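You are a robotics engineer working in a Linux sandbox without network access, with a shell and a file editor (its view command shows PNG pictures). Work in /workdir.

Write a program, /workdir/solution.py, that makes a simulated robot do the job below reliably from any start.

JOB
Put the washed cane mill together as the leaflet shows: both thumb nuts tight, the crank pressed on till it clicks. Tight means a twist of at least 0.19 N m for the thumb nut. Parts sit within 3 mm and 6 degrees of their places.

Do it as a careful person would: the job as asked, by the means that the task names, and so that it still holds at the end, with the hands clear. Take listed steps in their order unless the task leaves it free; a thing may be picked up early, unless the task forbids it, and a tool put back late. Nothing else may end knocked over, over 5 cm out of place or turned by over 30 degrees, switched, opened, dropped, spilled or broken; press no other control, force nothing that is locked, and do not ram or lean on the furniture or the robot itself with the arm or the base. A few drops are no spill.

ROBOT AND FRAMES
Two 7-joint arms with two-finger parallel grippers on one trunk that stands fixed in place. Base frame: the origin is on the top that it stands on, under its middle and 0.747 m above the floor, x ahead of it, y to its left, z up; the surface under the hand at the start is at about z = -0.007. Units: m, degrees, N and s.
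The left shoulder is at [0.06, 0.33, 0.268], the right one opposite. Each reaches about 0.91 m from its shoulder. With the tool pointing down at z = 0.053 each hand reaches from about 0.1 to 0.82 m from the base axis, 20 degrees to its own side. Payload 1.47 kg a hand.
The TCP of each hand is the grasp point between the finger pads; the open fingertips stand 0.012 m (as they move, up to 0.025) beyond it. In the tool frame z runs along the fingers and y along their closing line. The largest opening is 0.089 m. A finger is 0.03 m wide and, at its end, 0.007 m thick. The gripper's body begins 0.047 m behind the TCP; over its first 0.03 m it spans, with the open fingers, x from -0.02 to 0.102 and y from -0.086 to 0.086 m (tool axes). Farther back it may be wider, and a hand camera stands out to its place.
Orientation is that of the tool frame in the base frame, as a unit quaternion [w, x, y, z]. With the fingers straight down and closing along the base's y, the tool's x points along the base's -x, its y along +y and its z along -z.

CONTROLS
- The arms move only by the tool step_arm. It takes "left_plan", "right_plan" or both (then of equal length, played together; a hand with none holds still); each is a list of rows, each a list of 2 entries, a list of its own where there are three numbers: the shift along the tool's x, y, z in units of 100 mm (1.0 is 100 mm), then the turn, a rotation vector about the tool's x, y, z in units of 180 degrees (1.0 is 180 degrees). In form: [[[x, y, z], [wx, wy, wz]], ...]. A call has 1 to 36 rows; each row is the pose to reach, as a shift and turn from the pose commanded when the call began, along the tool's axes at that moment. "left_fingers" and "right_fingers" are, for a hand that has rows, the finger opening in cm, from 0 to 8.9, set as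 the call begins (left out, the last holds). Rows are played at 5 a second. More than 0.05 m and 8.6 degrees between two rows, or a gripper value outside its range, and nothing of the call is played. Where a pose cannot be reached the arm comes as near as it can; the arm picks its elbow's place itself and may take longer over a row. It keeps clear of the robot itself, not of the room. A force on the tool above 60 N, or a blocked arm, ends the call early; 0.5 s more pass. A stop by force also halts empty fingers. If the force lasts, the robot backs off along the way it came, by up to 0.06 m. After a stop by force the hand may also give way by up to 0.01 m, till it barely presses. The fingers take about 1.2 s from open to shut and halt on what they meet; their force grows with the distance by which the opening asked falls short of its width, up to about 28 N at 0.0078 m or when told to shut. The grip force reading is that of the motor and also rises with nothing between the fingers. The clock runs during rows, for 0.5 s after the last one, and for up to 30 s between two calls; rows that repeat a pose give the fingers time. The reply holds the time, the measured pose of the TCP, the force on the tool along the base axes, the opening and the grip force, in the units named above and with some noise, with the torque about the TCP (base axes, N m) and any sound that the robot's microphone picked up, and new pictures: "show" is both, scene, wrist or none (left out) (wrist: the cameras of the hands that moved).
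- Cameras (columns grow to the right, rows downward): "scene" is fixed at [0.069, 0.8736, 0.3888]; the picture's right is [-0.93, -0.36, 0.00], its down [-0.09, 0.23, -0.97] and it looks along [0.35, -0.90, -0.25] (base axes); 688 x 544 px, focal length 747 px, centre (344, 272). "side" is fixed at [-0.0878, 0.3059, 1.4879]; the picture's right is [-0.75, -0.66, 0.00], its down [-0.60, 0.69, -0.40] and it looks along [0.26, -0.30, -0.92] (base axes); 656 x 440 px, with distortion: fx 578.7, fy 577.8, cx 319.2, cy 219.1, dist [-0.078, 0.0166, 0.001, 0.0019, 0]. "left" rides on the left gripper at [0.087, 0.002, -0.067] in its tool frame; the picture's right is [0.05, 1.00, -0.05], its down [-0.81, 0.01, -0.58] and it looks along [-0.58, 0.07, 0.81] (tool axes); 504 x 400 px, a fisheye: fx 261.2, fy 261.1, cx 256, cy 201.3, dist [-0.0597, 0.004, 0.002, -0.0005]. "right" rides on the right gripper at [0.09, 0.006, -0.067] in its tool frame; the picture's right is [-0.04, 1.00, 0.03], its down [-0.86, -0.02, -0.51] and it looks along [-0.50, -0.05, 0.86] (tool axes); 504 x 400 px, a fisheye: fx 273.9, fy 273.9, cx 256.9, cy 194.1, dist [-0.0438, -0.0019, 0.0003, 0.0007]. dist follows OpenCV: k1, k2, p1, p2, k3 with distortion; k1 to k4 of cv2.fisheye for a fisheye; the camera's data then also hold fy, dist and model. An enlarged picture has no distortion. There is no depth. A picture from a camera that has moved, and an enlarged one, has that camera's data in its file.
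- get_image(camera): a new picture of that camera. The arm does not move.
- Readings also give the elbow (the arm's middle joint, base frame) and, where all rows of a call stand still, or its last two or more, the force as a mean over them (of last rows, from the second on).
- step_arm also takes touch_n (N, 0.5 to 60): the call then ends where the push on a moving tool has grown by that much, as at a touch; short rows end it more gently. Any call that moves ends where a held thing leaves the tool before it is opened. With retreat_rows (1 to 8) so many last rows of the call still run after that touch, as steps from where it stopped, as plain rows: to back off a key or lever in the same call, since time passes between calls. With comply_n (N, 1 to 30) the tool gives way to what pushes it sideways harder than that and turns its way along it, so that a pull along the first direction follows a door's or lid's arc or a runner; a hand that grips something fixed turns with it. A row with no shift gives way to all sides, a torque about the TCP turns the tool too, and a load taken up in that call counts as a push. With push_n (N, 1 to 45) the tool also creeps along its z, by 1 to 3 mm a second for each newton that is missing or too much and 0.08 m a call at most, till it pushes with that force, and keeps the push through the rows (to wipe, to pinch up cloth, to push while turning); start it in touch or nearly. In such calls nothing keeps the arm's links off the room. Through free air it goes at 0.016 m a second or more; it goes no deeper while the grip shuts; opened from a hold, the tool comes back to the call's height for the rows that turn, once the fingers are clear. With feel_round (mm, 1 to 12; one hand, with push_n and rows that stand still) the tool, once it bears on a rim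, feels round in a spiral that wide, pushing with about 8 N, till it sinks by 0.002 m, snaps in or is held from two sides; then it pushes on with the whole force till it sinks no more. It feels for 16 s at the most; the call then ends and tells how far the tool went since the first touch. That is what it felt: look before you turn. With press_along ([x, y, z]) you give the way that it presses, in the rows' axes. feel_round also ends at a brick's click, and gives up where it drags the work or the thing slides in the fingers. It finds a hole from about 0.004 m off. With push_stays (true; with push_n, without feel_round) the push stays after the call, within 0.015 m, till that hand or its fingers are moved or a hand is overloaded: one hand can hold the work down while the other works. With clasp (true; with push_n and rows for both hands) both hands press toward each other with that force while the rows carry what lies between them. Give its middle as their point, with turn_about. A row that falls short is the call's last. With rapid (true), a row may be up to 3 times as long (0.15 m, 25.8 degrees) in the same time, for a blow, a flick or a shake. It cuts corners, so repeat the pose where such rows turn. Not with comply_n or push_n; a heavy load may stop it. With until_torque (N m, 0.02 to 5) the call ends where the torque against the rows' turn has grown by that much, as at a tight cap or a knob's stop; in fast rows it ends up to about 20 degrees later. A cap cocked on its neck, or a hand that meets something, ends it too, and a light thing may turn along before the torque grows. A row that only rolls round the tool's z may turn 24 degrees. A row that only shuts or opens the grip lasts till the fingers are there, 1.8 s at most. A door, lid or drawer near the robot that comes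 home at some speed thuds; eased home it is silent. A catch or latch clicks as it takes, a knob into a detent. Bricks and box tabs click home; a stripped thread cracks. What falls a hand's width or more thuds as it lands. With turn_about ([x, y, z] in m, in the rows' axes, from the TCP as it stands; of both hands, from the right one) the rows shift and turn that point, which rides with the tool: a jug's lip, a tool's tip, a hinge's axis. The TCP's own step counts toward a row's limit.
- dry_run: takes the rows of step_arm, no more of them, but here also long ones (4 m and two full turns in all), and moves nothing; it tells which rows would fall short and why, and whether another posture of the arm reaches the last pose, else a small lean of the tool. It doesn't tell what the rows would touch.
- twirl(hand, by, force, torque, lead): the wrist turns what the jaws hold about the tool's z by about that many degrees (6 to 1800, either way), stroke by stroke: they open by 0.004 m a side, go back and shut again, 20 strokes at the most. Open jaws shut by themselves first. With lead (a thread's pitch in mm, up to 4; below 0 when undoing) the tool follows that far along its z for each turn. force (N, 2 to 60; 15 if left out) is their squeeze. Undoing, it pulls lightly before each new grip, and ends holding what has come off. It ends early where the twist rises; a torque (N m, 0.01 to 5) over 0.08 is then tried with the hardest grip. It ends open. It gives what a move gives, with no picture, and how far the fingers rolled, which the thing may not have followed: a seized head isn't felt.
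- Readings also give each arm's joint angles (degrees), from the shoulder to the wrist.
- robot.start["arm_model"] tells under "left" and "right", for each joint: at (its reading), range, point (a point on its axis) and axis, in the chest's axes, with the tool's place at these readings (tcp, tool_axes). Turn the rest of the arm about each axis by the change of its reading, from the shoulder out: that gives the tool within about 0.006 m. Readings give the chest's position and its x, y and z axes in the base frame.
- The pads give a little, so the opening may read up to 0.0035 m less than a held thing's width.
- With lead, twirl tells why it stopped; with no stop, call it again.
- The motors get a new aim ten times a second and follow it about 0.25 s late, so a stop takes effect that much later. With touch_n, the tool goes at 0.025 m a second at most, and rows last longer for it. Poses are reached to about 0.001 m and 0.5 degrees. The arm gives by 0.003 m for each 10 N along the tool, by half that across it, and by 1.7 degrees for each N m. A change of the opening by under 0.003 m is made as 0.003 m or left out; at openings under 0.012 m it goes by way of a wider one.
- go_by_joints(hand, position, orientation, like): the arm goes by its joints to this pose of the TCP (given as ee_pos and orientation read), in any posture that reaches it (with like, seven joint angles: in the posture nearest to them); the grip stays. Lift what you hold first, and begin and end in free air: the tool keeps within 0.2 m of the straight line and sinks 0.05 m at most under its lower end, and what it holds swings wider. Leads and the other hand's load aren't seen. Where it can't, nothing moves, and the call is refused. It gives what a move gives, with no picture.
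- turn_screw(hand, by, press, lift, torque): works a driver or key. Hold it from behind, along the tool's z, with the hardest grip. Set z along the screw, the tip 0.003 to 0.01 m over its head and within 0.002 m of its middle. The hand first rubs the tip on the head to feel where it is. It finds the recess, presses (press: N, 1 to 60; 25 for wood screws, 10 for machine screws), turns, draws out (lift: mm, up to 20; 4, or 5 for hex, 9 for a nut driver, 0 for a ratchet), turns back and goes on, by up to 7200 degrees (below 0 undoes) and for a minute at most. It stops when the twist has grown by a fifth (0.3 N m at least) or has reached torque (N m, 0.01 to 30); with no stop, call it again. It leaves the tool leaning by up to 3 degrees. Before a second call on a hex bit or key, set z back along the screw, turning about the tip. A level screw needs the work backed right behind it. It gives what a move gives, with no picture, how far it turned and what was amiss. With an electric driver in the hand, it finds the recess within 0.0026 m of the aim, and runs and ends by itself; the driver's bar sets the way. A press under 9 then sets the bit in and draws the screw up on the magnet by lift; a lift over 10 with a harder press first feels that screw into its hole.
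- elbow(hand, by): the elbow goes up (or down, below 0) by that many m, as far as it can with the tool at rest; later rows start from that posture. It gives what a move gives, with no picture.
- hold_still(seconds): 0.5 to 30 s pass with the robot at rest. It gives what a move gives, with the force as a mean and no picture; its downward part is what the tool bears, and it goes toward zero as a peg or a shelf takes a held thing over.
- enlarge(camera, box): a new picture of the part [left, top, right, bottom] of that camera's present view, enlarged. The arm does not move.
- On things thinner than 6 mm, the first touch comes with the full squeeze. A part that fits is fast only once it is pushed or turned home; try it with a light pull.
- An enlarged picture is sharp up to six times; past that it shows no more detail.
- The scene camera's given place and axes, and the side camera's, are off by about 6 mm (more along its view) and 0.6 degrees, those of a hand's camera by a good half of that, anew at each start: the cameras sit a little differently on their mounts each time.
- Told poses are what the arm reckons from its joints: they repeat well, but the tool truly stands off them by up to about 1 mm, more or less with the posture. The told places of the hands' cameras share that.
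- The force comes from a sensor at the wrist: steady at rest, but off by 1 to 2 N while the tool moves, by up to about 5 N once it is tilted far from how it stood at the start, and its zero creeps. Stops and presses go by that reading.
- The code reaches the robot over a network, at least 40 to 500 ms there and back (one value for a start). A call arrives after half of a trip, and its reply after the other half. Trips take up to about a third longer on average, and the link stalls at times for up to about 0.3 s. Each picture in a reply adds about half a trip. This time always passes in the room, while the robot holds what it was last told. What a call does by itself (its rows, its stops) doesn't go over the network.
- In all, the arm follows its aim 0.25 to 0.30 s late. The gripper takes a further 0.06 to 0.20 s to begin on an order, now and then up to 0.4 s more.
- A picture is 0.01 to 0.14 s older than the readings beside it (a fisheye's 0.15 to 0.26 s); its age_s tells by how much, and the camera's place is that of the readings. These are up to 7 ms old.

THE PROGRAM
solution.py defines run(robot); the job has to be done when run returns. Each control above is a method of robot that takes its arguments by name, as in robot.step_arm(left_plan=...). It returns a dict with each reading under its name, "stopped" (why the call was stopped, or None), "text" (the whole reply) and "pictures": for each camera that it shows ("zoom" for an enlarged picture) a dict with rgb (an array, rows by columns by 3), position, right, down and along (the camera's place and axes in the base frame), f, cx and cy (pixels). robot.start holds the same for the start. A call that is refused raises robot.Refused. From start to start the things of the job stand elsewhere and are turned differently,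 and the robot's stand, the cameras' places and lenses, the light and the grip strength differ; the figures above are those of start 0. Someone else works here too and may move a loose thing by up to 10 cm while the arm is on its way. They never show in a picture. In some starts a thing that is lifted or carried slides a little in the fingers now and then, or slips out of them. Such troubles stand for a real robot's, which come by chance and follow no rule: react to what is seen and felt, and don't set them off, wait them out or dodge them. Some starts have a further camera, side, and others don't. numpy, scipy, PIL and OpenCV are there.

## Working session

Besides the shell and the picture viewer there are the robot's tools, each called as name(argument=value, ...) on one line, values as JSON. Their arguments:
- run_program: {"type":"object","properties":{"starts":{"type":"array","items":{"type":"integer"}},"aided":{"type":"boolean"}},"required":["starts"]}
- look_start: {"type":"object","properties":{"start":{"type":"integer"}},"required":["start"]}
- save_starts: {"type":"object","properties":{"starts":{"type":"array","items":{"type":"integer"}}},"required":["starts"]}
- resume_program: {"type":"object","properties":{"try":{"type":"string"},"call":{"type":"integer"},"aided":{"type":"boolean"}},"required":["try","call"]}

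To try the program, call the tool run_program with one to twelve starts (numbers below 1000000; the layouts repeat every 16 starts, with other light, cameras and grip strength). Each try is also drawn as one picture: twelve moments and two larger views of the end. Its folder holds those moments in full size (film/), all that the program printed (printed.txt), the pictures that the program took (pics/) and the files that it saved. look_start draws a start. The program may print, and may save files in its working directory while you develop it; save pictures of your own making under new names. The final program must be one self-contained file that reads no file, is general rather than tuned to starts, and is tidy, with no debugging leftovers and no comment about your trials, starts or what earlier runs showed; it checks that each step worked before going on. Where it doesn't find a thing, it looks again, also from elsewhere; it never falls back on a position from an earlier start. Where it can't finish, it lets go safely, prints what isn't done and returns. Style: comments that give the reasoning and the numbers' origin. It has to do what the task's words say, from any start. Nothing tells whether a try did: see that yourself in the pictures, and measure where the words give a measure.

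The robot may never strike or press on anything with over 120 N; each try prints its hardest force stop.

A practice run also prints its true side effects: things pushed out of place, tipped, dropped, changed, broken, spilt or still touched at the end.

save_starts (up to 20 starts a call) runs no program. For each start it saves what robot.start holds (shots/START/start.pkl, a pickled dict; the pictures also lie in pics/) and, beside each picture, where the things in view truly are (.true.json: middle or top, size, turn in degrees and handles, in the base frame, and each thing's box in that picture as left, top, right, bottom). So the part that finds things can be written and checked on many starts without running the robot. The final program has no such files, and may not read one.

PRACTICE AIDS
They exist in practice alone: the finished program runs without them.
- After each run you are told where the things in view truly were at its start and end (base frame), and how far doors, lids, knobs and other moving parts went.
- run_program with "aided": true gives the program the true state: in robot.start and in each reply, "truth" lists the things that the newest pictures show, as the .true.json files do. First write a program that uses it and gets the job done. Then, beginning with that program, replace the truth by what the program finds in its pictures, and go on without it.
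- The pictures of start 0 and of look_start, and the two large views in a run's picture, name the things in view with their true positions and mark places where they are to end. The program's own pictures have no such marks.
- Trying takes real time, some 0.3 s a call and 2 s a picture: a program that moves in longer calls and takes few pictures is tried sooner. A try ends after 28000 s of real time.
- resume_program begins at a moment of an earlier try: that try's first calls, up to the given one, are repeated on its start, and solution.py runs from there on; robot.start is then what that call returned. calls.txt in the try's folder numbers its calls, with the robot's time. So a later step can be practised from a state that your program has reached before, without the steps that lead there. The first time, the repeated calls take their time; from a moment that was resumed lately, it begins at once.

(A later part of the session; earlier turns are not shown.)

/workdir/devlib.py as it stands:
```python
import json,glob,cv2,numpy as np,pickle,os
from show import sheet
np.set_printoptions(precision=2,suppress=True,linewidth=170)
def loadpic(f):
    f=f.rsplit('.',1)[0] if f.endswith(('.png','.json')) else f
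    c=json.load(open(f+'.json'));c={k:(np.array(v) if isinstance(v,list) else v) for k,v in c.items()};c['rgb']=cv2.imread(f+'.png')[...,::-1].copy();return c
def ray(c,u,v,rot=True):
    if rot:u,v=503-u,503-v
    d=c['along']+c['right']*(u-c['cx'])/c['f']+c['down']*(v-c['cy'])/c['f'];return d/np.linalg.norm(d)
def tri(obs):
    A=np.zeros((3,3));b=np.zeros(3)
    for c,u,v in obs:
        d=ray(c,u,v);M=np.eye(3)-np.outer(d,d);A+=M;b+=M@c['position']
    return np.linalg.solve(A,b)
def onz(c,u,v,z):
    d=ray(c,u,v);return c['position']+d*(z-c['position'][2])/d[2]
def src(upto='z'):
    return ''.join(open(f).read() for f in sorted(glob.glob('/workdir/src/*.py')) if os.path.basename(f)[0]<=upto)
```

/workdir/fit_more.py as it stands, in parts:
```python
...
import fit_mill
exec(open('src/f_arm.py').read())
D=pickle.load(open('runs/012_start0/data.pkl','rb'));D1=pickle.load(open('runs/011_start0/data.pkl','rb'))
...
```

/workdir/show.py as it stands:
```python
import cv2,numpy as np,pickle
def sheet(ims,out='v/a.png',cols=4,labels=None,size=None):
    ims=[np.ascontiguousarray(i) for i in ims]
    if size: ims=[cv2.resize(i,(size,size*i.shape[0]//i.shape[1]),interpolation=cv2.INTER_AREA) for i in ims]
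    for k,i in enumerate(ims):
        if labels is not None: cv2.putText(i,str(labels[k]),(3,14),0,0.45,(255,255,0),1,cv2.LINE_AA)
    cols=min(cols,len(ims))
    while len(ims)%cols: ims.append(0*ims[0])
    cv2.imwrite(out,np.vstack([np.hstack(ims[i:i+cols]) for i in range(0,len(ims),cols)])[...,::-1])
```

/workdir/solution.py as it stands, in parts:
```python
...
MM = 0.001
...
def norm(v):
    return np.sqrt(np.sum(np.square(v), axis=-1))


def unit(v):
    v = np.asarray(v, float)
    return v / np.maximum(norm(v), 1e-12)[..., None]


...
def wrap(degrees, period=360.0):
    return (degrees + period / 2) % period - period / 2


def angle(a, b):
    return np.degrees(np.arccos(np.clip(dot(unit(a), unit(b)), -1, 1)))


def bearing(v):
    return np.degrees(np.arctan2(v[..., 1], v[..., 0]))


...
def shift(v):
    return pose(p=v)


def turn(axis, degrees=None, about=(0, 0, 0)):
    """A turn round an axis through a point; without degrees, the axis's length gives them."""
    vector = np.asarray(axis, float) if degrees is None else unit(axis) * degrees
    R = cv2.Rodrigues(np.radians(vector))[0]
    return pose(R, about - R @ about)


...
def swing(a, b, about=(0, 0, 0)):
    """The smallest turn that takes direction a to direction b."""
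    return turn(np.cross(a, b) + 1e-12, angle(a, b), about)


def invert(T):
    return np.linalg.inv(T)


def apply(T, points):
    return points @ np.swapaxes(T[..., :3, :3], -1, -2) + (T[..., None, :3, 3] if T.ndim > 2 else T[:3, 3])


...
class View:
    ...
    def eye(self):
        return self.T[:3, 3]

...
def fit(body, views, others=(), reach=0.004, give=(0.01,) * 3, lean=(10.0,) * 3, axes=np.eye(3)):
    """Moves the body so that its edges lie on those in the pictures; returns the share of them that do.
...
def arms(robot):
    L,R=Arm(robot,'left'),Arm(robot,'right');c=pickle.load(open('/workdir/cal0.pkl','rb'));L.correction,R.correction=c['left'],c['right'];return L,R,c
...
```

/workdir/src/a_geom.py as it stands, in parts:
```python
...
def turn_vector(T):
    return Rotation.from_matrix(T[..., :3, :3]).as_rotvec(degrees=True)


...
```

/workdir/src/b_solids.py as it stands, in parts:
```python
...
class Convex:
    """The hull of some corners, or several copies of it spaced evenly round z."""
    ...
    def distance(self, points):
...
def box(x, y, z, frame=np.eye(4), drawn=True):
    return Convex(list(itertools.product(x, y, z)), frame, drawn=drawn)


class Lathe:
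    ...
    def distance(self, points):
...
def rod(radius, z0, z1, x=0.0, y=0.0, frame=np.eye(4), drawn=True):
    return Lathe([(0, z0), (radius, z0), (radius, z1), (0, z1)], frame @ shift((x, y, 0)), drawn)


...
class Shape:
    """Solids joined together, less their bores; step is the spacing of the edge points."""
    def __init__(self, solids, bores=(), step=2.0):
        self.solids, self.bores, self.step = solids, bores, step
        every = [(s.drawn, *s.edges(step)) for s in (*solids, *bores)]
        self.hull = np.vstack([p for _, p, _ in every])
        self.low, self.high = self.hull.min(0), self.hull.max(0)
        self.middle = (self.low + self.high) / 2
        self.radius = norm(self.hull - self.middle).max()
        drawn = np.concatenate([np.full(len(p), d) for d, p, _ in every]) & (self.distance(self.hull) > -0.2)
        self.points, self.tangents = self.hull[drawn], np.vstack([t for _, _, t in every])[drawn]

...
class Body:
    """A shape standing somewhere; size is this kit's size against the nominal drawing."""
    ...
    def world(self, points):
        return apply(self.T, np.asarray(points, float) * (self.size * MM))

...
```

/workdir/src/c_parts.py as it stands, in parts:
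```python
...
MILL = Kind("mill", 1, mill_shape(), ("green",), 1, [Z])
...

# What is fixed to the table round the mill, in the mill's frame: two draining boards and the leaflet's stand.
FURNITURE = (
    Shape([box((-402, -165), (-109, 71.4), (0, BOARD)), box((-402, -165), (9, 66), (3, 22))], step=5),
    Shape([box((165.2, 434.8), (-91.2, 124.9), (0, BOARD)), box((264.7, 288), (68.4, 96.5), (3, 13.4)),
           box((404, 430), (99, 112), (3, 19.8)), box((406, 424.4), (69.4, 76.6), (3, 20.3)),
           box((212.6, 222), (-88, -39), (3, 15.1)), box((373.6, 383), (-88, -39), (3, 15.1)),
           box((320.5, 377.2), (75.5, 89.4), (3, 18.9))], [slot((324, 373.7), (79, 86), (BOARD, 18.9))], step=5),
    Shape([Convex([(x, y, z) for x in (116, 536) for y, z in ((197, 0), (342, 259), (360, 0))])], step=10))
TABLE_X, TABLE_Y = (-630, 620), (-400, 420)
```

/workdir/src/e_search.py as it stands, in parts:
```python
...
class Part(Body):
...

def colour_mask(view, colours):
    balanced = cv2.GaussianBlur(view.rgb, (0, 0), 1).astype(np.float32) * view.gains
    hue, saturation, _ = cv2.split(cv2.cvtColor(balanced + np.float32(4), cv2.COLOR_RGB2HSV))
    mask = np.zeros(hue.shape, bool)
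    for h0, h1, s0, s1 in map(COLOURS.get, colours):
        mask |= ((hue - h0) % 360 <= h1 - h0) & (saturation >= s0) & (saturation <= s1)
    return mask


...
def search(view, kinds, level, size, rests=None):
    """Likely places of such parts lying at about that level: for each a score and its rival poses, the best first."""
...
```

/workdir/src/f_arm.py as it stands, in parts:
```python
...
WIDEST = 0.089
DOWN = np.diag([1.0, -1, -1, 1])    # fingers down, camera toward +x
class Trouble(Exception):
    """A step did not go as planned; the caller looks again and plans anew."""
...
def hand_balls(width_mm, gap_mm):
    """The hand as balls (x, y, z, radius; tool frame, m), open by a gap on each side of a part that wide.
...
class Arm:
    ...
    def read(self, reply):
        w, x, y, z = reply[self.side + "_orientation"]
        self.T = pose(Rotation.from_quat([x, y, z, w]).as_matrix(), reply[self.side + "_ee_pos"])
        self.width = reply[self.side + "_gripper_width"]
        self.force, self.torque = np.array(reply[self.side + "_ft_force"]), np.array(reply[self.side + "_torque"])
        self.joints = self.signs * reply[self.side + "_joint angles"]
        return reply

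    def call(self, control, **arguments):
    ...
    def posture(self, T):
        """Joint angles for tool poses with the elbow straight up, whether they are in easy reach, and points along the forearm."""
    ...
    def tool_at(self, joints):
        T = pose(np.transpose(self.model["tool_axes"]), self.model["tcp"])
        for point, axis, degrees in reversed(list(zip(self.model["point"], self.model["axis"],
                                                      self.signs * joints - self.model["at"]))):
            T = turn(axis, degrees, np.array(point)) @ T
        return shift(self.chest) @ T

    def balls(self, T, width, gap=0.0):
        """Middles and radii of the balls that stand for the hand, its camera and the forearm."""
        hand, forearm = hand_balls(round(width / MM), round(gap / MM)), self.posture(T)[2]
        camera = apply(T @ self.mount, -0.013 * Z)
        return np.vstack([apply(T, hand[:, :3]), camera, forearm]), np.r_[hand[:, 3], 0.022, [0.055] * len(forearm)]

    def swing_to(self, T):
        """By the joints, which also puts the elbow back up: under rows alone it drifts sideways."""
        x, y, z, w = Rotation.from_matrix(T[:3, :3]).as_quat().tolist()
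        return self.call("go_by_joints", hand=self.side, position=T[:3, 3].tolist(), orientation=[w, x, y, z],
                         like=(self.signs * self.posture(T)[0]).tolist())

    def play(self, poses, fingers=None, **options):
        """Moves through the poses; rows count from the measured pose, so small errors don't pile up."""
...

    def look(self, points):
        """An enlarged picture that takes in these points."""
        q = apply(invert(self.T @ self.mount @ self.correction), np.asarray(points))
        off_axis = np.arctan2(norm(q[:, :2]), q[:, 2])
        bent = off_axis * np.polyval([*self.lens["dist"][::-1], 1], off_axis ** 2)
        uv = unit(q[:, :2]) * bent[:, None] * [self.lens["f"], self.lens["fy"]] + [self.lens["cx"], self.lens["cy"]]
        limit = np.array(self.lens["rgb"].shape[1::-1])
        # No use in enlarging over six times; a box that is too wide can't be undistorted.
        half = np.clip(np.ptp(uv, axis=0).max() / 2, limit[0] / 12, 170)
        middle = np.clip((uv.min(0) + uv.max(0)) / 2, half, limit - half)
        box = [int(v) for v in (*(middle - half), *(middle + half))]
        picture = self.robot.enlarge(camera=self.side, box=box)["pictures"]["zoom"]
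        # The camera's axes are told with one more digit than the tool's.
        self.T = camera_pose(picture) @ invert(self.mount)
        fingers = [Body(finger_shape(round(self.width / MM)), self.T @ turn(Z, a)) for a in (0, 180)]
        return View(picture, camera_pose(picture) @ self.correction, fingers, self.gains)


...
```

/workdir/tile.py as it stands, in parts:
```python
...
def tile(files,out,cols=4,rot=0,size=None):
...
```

View /workdir/v/m0.png

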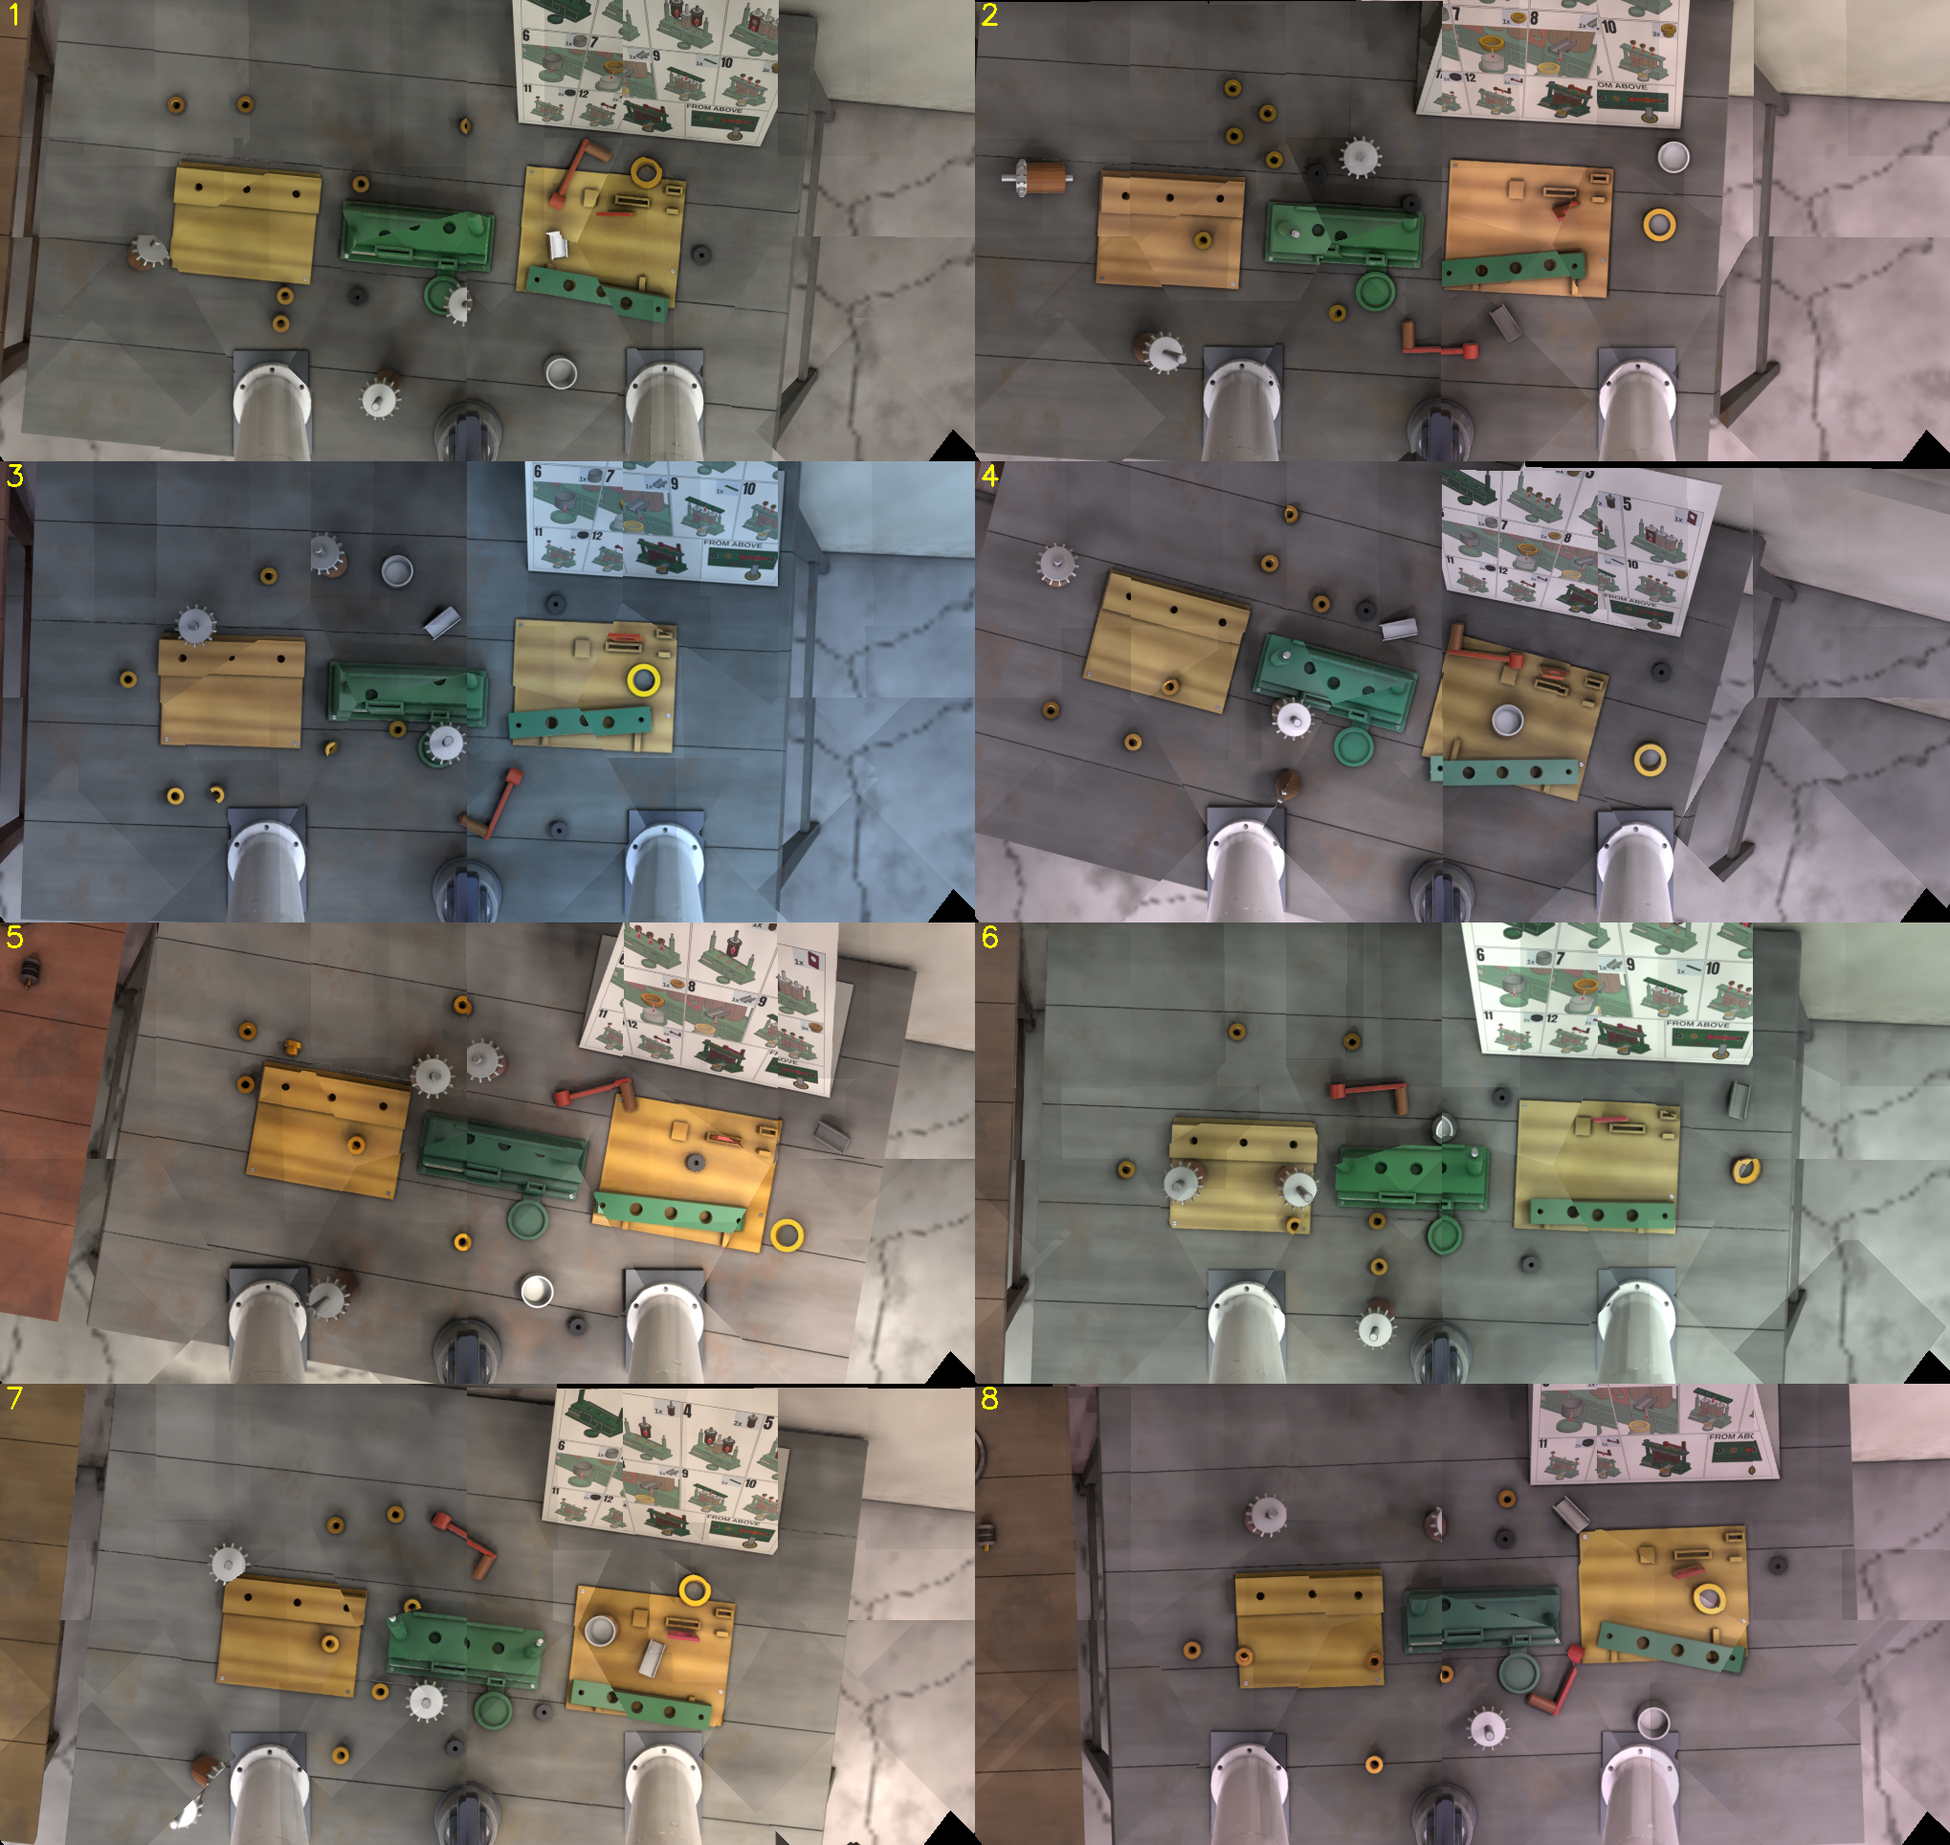

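```bash
cd /workdir && python3 - <<'E'
import re
s=open('src/f_arm.py').read()
old=s[s.index("    def balls(self, T, width, gap=0.0):"):s.index("    def swing_to(self, T):")]
new='''    def balls(self, T, width, gap=0.0):
        """Middles and radii of the balls that stand for the hand, its camera and the forearm."""
        hand = np.vstack([hand_balls(round(width / MM), round(gap / MM)), [*apply(self.mount, -0.013 * Z), 0.022]])
        forearm = np.moveaxis(self.posture(T)[2], 0, -2)
        return np.concatenate([apply(T, hand[:, :3]), forearm], axis=-2), np.r_[hand[:, 3], [0.055] * 6]

'''
s=s.replace(old,new)
open('src/f_arm.py','w').write(s)
s=open('src/c_parts.py').read()
s=s.replace('''two draining boards and the leaflet's stand.''','''two draining boards, the leaflet's stand, the wall.''')
s=s.replace('''((197, 0), (342, 259), (360, 0))])], step=10))''','''((197, 0), (342, 259), (360, 0))])], step=10),
    Shape([box((-1000, 1000), (430, 530), (0, 1200))], step=50))''')
s=s.replace('''TABLE_X, TABLE_Y = (-630, 620), (-400, 420)
''','''TABLE_X, TABLE_Y = (-630, 620), (-400, 420)
# The robot's own feet, columns and camera pole, in the base frame.
STANDS = (*(Shape([box((-25, 145), (y - 63, y + 63), (-10, 10)), rod(64, 0, 200, 60, y)], step=10) for y in (-330, 330)),
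          Shape([rod(60, -10, 40), Convex([(x + back, y, z) for x in (-35, 35) for y in (-30, 30)
                                           for back, z in ((0, 0), (-95, 820))])], step=10))
''')
open('src/c_parts.py','w').write(s)
E
cat > src/g_scene.py <<'E'
# ----------------------------------------------------------------------------
# What is known to stand on the table
# ----------------------------------------------------------------------------

class Scene:
    def __init__(self):
        self.mill, self.parts = None, []

    @property
    def level(self):
        return self.mill.T[2, 3] if self.mill else 0.0

    def fixtures(self):
        furniture = [self.mill, *(Body(shape, self.mill.T, self.mill.size) for shape in FURNITURE)] if self.mill else []
        return [Body(shape, np.eye(4)) for shape in STANDS] + furniture

    def bodies(self, *without):
        return [body for body in self.fixtures() + self.parts if body not in without]

    def room(self, middles, radii, bodies, enough=0.01):
        """The narrowest gap between each set of balls and the table or the bodies, counted up to `enough`."""
        points, reach = middles.reshape(-1, 3), np.broadcast_to(radii, middles.shape[:-1]).ravel()
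        gaps = np.minimum(points[:, 2] - self.level - reach, enough)
        low, high = (points.T - reach - enough), (points.T + reach + enough)
        for body in bodies:
            corners = body.world(body.shape.corners)
            near = np.flatnonzero(low[2] < corners[:, 2].max())
            for i in (1, 0):
                near = near[(low[i, near] < corners[:, i].max()) & (high[i, near] > corners[:, i].min())]
            if len(near):
                gaps[near] = np.minimum(gaps[near], body.distance(points[near]) - reach[near])
        return gaps.reshape(middles.shape[:-1]).min(-1)


E
cat > src/i_crew.py <<'E'
# ----------------------------------------------------------------------------
# Getting about, and looking round
# ----------------------------------------------------------------------------

CEILING = 0.215     # above the table; the long axle, the tallest thing until the crank is on, ends at 0.185
SIGHT = unit((-0.36, 0, 1))     # in the tool frame: 20 degrees off the tool, it passes clear of the open fingers
ATTITUDES = np.array([turn(Z, side) @ turn(Y, slant) @ turn(Z, heading - side) @ DOWN @ swing(SIGHT, Z)
                      for slant in (0, 15, 30, 45) for side in range(0, 360 if slant else 1, 30)
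                      for heading in range(0, 360, 15)])


def ball(middle, radius):
    return middle + radius * np.vstack([np.eye(3), -np.eye(3)])


class Crew:
    """The two arms in their scene. One works at a time, while the other waits out at its side."""

    def __init__(self, robot):
        self.arms, self.scene = [Arm(robot, side) for side in ("left", "right")], Scene()

    def passable(self, arm, poses):
        middles, radii = arm.balls(poses, arm.width)
        if arm.held:
            load = apply(arm.hold, arm.held.shape.hull[::15] * arm.held.size * MM)
            middles, radii = np.concatenate([middles, apply(poses, load)], axis=-2), np.r_[radii, [0.003] * len(load)]
        return np.all(self.scene.room(middles, radii, self.scene.bodies(arm.held)) > 0.008)

    def travel(self, arm, T):
        """Swings over to T: directly if that way is free, else with the hand drawn in."""
        for other in self.arms:
            if other is not arm and not other.parked and not arm.parked:
                self.park(other)
        start, end = arm.drawn_in(arm.joints[0]), arm.drawn_in(arm.posture(T)[0][0])
        for stops in ([T], [start, T], [end, T], [start, end, T]):
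            postures = [arm.joints] + [arm.posture(stop)[0] for stop in stops]
            way = [arm.tool_at(joints) for a, b in itertools.pairwise(postures) for joints in np.linspace(a, b, 14)[1:]]
            if self.passable(arm, np.array(way[:-1])):
                break
        for stop in stops:
            if arm.swing_to(stop)["stopped"]:
                raise Trouble("the arm was stopped on its way")

    def park(self, arm):
        if not arm.parked:
            self.swing(arm, arm.drawn_in(60 * np.sign(arm.shoulder[1])))
            arm.parked = True

E
python3 - <<'E'
s=open('/workdir/src/i_crew.py').read()
s=s[:s.index("    def travel(self, arm, T):")]+'''    def swing(self, arm, T):
        """Swings over to T: directly if that way is free, else with the hand drawn in."""
        start, end = arm.drawn_in(arm.joints[0]), arm.drawn_in(arm.posture(T)[0][0])
        for stops in ([T], [start, T], [end, T], [start, end, T]):
            postures = [arm.joints] + [arm.posture(stop)[0] for stop in stops]
            way = [arm.tool_at(joints) for a, b in itertools.pairwise(postures) for joints in np.linspace(a, b, 14)[1:]]
            if self.passable(arm, np.array(way[:-1])):
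                break
        for stop in stops:
            if stopped := arm.swing_to(stop)["stopped"]:
                raise Trouble(stopped)

    def park(self, arm):
        if not arm.parked:
            self.swing(arm, arm.drawn_in(60 * np.sign(arm.shoulder[1])))
            arm.parked = True

    def travel(self, arm, T):
        self.park(self.arms[arm is self.arms[0]])
        arm.parked = False
        self.swing(arm, T)

    def nearest_arm(self, point):
        """The arm at work keeps it unless the other is clearly nearer."""
        return min(self.arms, key=lambda arm: norm(arm.shoulder[:2] - point[:2]) + 0.08 * arm.parked)

    def stand_over(self, arm, target, distance, slant=0, side=0, heading=0):
        """Aims the camera at the target as nearly as it can from that slant and side, with the hand turned to that
        heading. Side and heading count from the line that runs from the shoulder out to the target."""
        outward = bearing(target - arm.shoulder)
        poses, toward = ATTITUDES.copy(), -ATTITUDES[:, :3, :3] @ SIGHT
        poses[:, :3, 3] = target + distance * toward - poses[:, :3, :3] @ arm.mount[:3, 3]
        cost = (angle(toward, (turn(Z, outward + side) @ turn(Y, slant))[:3, 2])
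                + np.abs(wrap(bearing(poses[:, :3, 0]) - outward - heading)) / 3)
        usable = arm.posture(poses)[1] & (poses[:, 2, 3] > self.scene.level + CEILING + 0.03)
        for T in poses[usable][np.argsort(cost[usable])[:60]]:
            if self.passable(arm, T):
                self.travel(arm, T)
                return arm.settle(WIDEST)
        raise Trouble("there is no place to look from")

    def find_mill(self):
        """Looks along the table, from the middle outward, for the mill's base."""
        for y in (0.0, -0.2, 0.2, -0.45, 0.45):
            target = np.array([0.35, y, 0])
            arm = self.nearest_arm(target)
            self.stand_over(arm, target, 0.55)
            for _, (mill, *_) in search(arm.look(ball(target, 0.36)[[0, 1, 3, 4]]), [MILL], 0, 1)[:2]:
                view = arm.look(ball(mill.middle, 1.15 * mill.radius))
                for reach in (0.016, 0.006):
                    fit(mill, [view], reach=reach, give=(0.02,) * 3, lean=(1, 1, 10))
                log('mill', y, mill.support, mill.seen, mill.T[:3, 3] / MM, bearing(mill.T[:3, 0]))  #D
                if mill.support > 0.55 and mill.seen > 400:
                    self.scene.mill = mill
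                    return
        raise Trouble("the mill's base is nowhere to be seen")

    def calibrate(self):
        """The hands' cameras sit some millimetres off their told places, and the holes leave about one.
        So each camera sees the mill from five sides, and what makes all views agree is taken as true:
        the cameras' places, the mill's pose and the kit's size."""
        mill, sightings = self.scene.mill, []
        for arm in sorted(self.arms, key=lambda arm: arm.parked):
            for station in ((0.56, 0, 0, 0), (0.33, 20, 110, 110), (0.30, 20, 0, 0), (0.33, 20, -110, -110), (0.38, 35, 180, 0)):
                self.stand_over(arm, mill.world((0, -25, 50)), *station)
                view = arm.look(ball(mill.middle, 1.05 * mill.radius))
                sightings.append((arm, view, view.T, Part(MILL, mill.T, mill.size)))
            arm.gains = colour_gains([view for owner, view, _, _ in sightings if owner is arm])
        marks = np.array([(-100, 0, 150), (100, 0, 150), (-100, -50, 40), (100, 30, 40)])

        def unpack(x):
            placed = shift(x[12:15] * MM) @ turn(x[15:18], about=mill.T[:3, 3]) @ level
            return {arm: shift(c[:3] * MM) @ turn(c[3:]) for arm, c in zip(self.arms, (x[:6], x[6:12]))}, placed, 1 + x[18] / 100

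        def misfit(x):
            corrections, T, size = unpack(x)
            # One picture can't tell a large mill from a near one: the marks scale about the lens.
            errors = [apply(told @ corrections[arm], seen * size) - apply(T, marks * size * MM) for arm, told, seen in good]
            return np.r_[np.ravel(errors) / 0.0005, x[:12] / np.tile([3, 3, 5, 0.4, 0.4, 0.4], 2), x[15:17] / 0.05, x[18] / 3]

        for reach in (0.014, 0.003):
            good = [(arm, told, apply(invert(view.T), seen.world(marks)) / seen.size) for arm, view, told, seen in sightings
                    if fit(seen, [view], reach=reach, give=(0.02,) * 3, lean=(1, 1, 2)) > 0.5]
            log('calib', [round(s.support, 2) for *_, s in sightings])  #D
            if any(sum(owner is arm for owner, _, _ in good) < 3 for arm in self.arms):
                raise Trouble("the mill's base doesn't show clearly enough")
            level = shift(mill.T[:3, 3]) @ turn(Z, bearing(mill.T[:3, 0]))
            solution = least_squares(misfit, np.zeros(19), loss="soft_l1", f_scale=1.5)
            log(solution.x.round(2), 'rms', np.std(solution.fun[:-15]) / 2, np.abs(solution.fun[:-15]).reshape(-1, 12).max(1) / 2)  #D
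            corrections, mill.T, mill.size = unpack(solution.x)
            for arm, view, told, seen in sightings:
                arm.correction, view.T, seen.T, seen.size = corrections[arm], told @ corrections[arm], mill.T, mill.size

    def survey_views(self, slant=0, side=0):
        """Pictures of the whole table from six places, at about two pixels a millimetre."""
        mill = self.scene.mill
        for x, y in ((-400, -175), (-400, 175), (0, 175), (0, -175), (400, -175), (400, 130)):
            target = mill.world((x, y, 0))
            arm = self.nearest_arm(target)
            self.stand_over(arm, target, 0.52, slant, side)
            for dx, dy in itertools.product((-100, 100), (-90, 90)):
                yield arm.look(mill.world([(x + dx + a, y + dy + b, 0) for a in (-135, 135) for b in (-125, 125)]))


'''
open('/workdir/src/i_crew.py','w').write(s)
s=open('/workdir/src/f_arm.py').read()
s=s.replace('''    def swing_to(self, T):''','''    def drawn_in(self, azimuth):
        return shift(self.shoulder) @ turn(Z, azimuth) @ shift((0.28, 0, 0.11)) @ DOWN

    def swing_to(self, T):''')
s=s.replace('''    def look(self, points):''','''    def settle(self, fingers=None):
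        """Stands still till the pictures, which lag by a quarter of a second, have caught up."""
        if fingers is not None and abs(fingers - self.width) > 0.003:
            return self.play([self.T] * 2, fingers)
        return self.call("hold_still", seconds=0.5)

    def look(self, points):''')
open('/workdir/src/f_arm.py','w').write(s)
s=open('/workdir/src/b_solids.py').read()
s=s.replace('''        self.middle = (self.low + self.high) / 2
        self.radius''','''        self.middle, self.corners = (self.low + self.high) / 2, np.array(list(itertools.product(*zip(self.low, self.high))))
        self.radius''')
open('/workdir/src/b_solids.py','w').write(s)
s=open('/workdir/src/e_search.py').read()
s=s.replace('''def colour_mask(view, colours):''','''def colour_gains(views):
    """Most of what lies round the mill is the grey table top: these gains make it grey."""
    pixels = np.vstack([cv2.resize(view.rgb, (60, 60), interpolation=cv2.INTER_AREA).reshape(-1, 3) for view in views]) + 1.0
    tints = pixels / pixels.mean(1, keepdims=True)
    tint = np.median(tints, axis=0)
    return 1 / np.median(tints[np.argsort(norm(tints - tint))[:len(tints) // 3]], axis=0)


def colour_mask(view, colours):''')
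open('/workdir/src/e_search.py','w').write(s)
E
cat > devhooks.py <<'E'

# ---- dev only
import pickle, time as _time, traceback as _tb
np.set_printoptions(precision=2, suppress=True, linewidth=200)
_state = dict(t=0.0, n=0, calls=0, truth=None)
def log(*a):
    print(f"[{_state['t']:.0f}s c{_state['calls']} cpu{_time.process_time():.0f}]", *[round(float(x), 3) if isinstance(x, (float, np.floating)) else x for x in a], file=open('log.txt', 'a'))
_call, _look = Arm.call, Arm.look
def _dcall(self, control, **k):
    _state['calls'] += 1
    r = _call(self, control, **k)
    _state['t'] = r['t']
    opts = {a: b for a, b in k.items() if not a.endswith('_plan') and a not in ('position', 'orientation', 'like', 'hand')}
    print(_state['calls'], self.side, control, opts, '->', r['text'].replace('\n', ' | '), file=open('replies.txt', 'a'))
    return r
def _dlook(self, points):
    _state['calls'] += 1
    v = _look(self, points)
    v.n = _state['n'] = _state['n'] + 1
    with open('views.pkl', 'ab') as f:
        pickle.dump(dict(n=v.n, call=_state['calls'], side=self.side, T=self.T, w=self.width, C=v.T, gains=self.gains, f=v.f, cx=v.centre[0] + .5, cy=v.centre[1] + .5), f)
    return v
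Arm.call, Arm.look = _dcall, _dlook
E
cat > p_survey.py <<'E'
def run(robot):
    c=Crew(robot)
    for a in sorted(c.arms,key=lambda a:-a.T[1,3]*np.sign(a.shoulder[1])): c.park(a)
    c.find_mill(); c.calibrate()
    ns=[v.n for v in c.survey_views()]
    log('done')
    pickle.dump(dict(M=c.scene.mill.T,size=c.scene.mill.size,cor={a.side:a.correction for a in c.arms},gains={a.side:a.gains for a in c.arms},survey=ns),open('cal.pkl','wb'))
E
cat src/*.py devhooks.py p_survey.py > solution.py && python3 -c "import solution" && ls runs/012_start0 runs/012_start0/pics | head -20; head -5 runs/012_start0/calls.txt; df -h . | tail -1; du -sh runs
```

```text
runs/012_start0:
calls.txt
data.pkl
film
film.png
log.txt
pics
printed.txt
solution.py

runs/012_start0/pics:
000_left.json
000_left.png
000_right.json
000_right.png
000_scene.json
000_scene.png
000_side.json
000_side.png
006_zoom.json
1 6.3 s go_by_joints
2 12.5 s go_by_joints
3 14.5 s step_arm
4 14.5 s enlarge
5 15.9 s step_arm
/dev/vda        252G  2.3G   79G   3% /
738M	runs
```

run_program(starts=[0], aided=true)

```text
start 0: the program ran to its end; ended at 85 s after 74 calls; force stops 0; side effects: none; picture: runs/013_start0/film.png
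truly, at the start (base frame, m): short-axle roller middle [0.48, -0.138, 0.051], turned -14.0 degrees; long-axle roller middle [0.346, 0.36, 0.063], turned -150.0 degrees; short-axle roller middle [0.139, -0.002, 0.051], turned -66.0 degrees; flanged bush middle [0.22, -0.025, 0.003], turned -8.0 degrees; flanged bush middle [0.244, -0.084, 0.003], turned -116.0 degrees; flanged bush middle [0.543, -0.065, 0.003], turned 47.0 degrees; flanged bush middle [0.424, -0.05, 0.003], turned -96.0 degrees; flanged bush middle [0.48, 0.319, 0.003], turned 169.0 degrees; flanged bush middle [0.585, 0.104, 0.003], turned 61.0 degrees; mill top plate middle [0.201, -0.431, 0.014], turned -91.0 degrees; feed plate middle [0.333, -0.521, 0.035], turned -94.0 degrees; juice chute middle [0.407, -0.664, 0.002], turned -176.0 degrees; tasting cup middle [0.444, -0.415, 0.008], turned -5.0 degrees; juice strainer middle [0.276, -0.66, 0.002], turned -48.0 degrees; thumb nut middle [0.351, -0.389, 0.006], turned -127.0 degrees; thumb nut middle [0.429, -0.552, 0.001], turned -20.0 degrees
truly, at the end (base frame, m): short-axle roller middle [0.48, -0.138, 0.051], turned -14.0 degrees; long-axle roller middle [0.346, 0.36, 0.063], turned -150.0 degrees; short-axle roller middle [0.139, -0.002, 0.051], turned -66.0 degrees; flanged bush middle [0.22, -0.025, 0.003], turned -8.0 degrees; flanged bush middle [0.244, -0.084, 0.003], turned -116.0 degrees; flanged bush middle [0.543, -0.065, 0.003], turned 47.0 degrees; flanged bush middle [0.424, -0.05, 0.003], turned -96.0 degrees; flanged bush middle [0.48, 0.319, 0.003], turned 169.0 degrees; flanged bush middle [0.585, 0.104, 0.003], turned 61.0 degrees; mill top plate middle [0.201, -0.431, 0.014], turned -91.0 degrees; feed plate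 middle [0.333, -0.521, 0.035], turned -94.0 degrees; juice chute middle [0.407, -0.664, 0.002], turned -176.0 degrees; tasting cup middle [0.444, -0.415, 0.008], turned -5.0 degrees; juice strainer middle [0.276, -0.66, 0.002], turned -48.0 degrees; thumb nut middle [0.351, -0.389, 0.006], turned -127.0 degrees; thumb nut middle [0.429, -0.552, 0.001], turned -20.0 degrees
```

```bash
cd /workdir && cat runs/013_start0/log.txt; head -c 900 runs/013_start0/replies.txt; python3 -c "
import pickle,numpy as np
from devlib import *
exec(src('a'))
c=pickle.load(open('cal0.pkl','rb'));d=pickle.load(open('runs/013_start0/cal.pkl','rb'))
for s in('left','right'):print(c[s][:3,3]*1e3,turn_vector(c[s]))
print(c['M'][:3,3]*1e3,c['size'],d['M'][:3,3]*1e3,d['size'],d['gains'])"
```

```text
[11s c6 cpu1] mill 0.0 0.799 1074 [ 328.73 -130.45    8.24] -99.123
[56s c37 cpu3] calib [0.82, 0.79, 0.8, 0.52, 0.66, 0.82, 0.82, 0.78, 0.82, 0.83]
[56s c37 cpu3] [ -0.45   1.19   3.04   0.29  -0.13  -0.18   2.5    0.62  -2.43  -0.05   0.12   0.26   1.41  -7.2  -13.3   -0.02  -0.01  -0.33   3.13] rms 1.022 [0.56 0.62 0.74 5.85 1.66 0.35 0.49 0.19 0.39 1.42]
[56s c37 cpu3] calib [0.82, 0.8, 0.81, 0.78, 0.85, 0.82, 0.82, 0.78, 0.82, 0.84]
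[56s c37 cpu3] [-0.56  0.29  4.32  0.26 -0.12 -0.16  2.42  0.44 -1.07 -0.03  0.13  0.34  0.02 -0.49 -2.03 -0.02 -0.01  0.01  3.23] rms 0.252 [0.31 0.29 0.39 0.35 0.18 0.42 0.51 0.39 0.26 0.91]
[84s c74 cpu4] done
1 right go_by_joints {} -> t: 3.5 | left_ee_pos: [0.4625, -0.0189, 0.332] | left_orientation: [0.0, 0.0, 1.0, 0.0] | left_ft_force: [0.1, -0.1, -0.2] | left_torque: [0.02, 0.01, 0.0] | left_gripper_width: 0.0888 | left_gripper_force: 0.0 | left_joint angles: [28.4, 11.2, 14.3, 86.4, -2.8, 82.8, -137.2] | left_elbow: [0.1482, 0.2679, 0.5449] | right_ee_pos: [0.1998, -0.5721, 0.3775] | right_orientation: [0.001, 0.866, -0.5, 0.0] | right_ft_force: [0.0, -0.2, -0.2] | right_torque: [0.03, 0.0, 0.0] | right_gripper_width: 0.0888 | right_gripper_force: 0.0 | right_joint angles: [-57.8, -37.2, -1.3, 124.9, -0.9, 92.3, 1.1] | right_elbow: [-0.013, -0.216, 0.5332] | chest position: [0.0, 0.0001, 0.268] | chest axes: [[1.0, 0.0, 0.0], [0.0, 1.0, 0.0], [0.0, 0.0, 1.0]]
2 left go_by_joints {} -> t: 7.0 | left_ee_pos: [0.1993, 0.5726, 0.3781] | left_orientation: [0.003, 0.865, 0.501, 0.001] | left_f[ 0.29 -0.01  5.87] [ 0.21 -0.21 -0.27]
[2.81 0.53 0.55] [-0.02  0.09  0.34]
[ 330.18 -138.04   -5.44] 1.0270506558074506 [ 330.17 -138.14   -7.09] 1.0323264123966096 {'left': array([0.95, 0.97, 1.09]), 'right': array([0.92, 0.97, 1.14])}
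```

```bash
cd /workdir && cat src/*.py devhooks.py p_survey.py | sed 's/(0.38, 35, 180, 0)):/(0.38, 35, 180, 0), (0.5, 45, 100, 110), (0.5, 45, -100, -110), (0.26, 15, 0, 0)):/' > solution.py && python3 -c "import solution"
```

```text
(no output)
```

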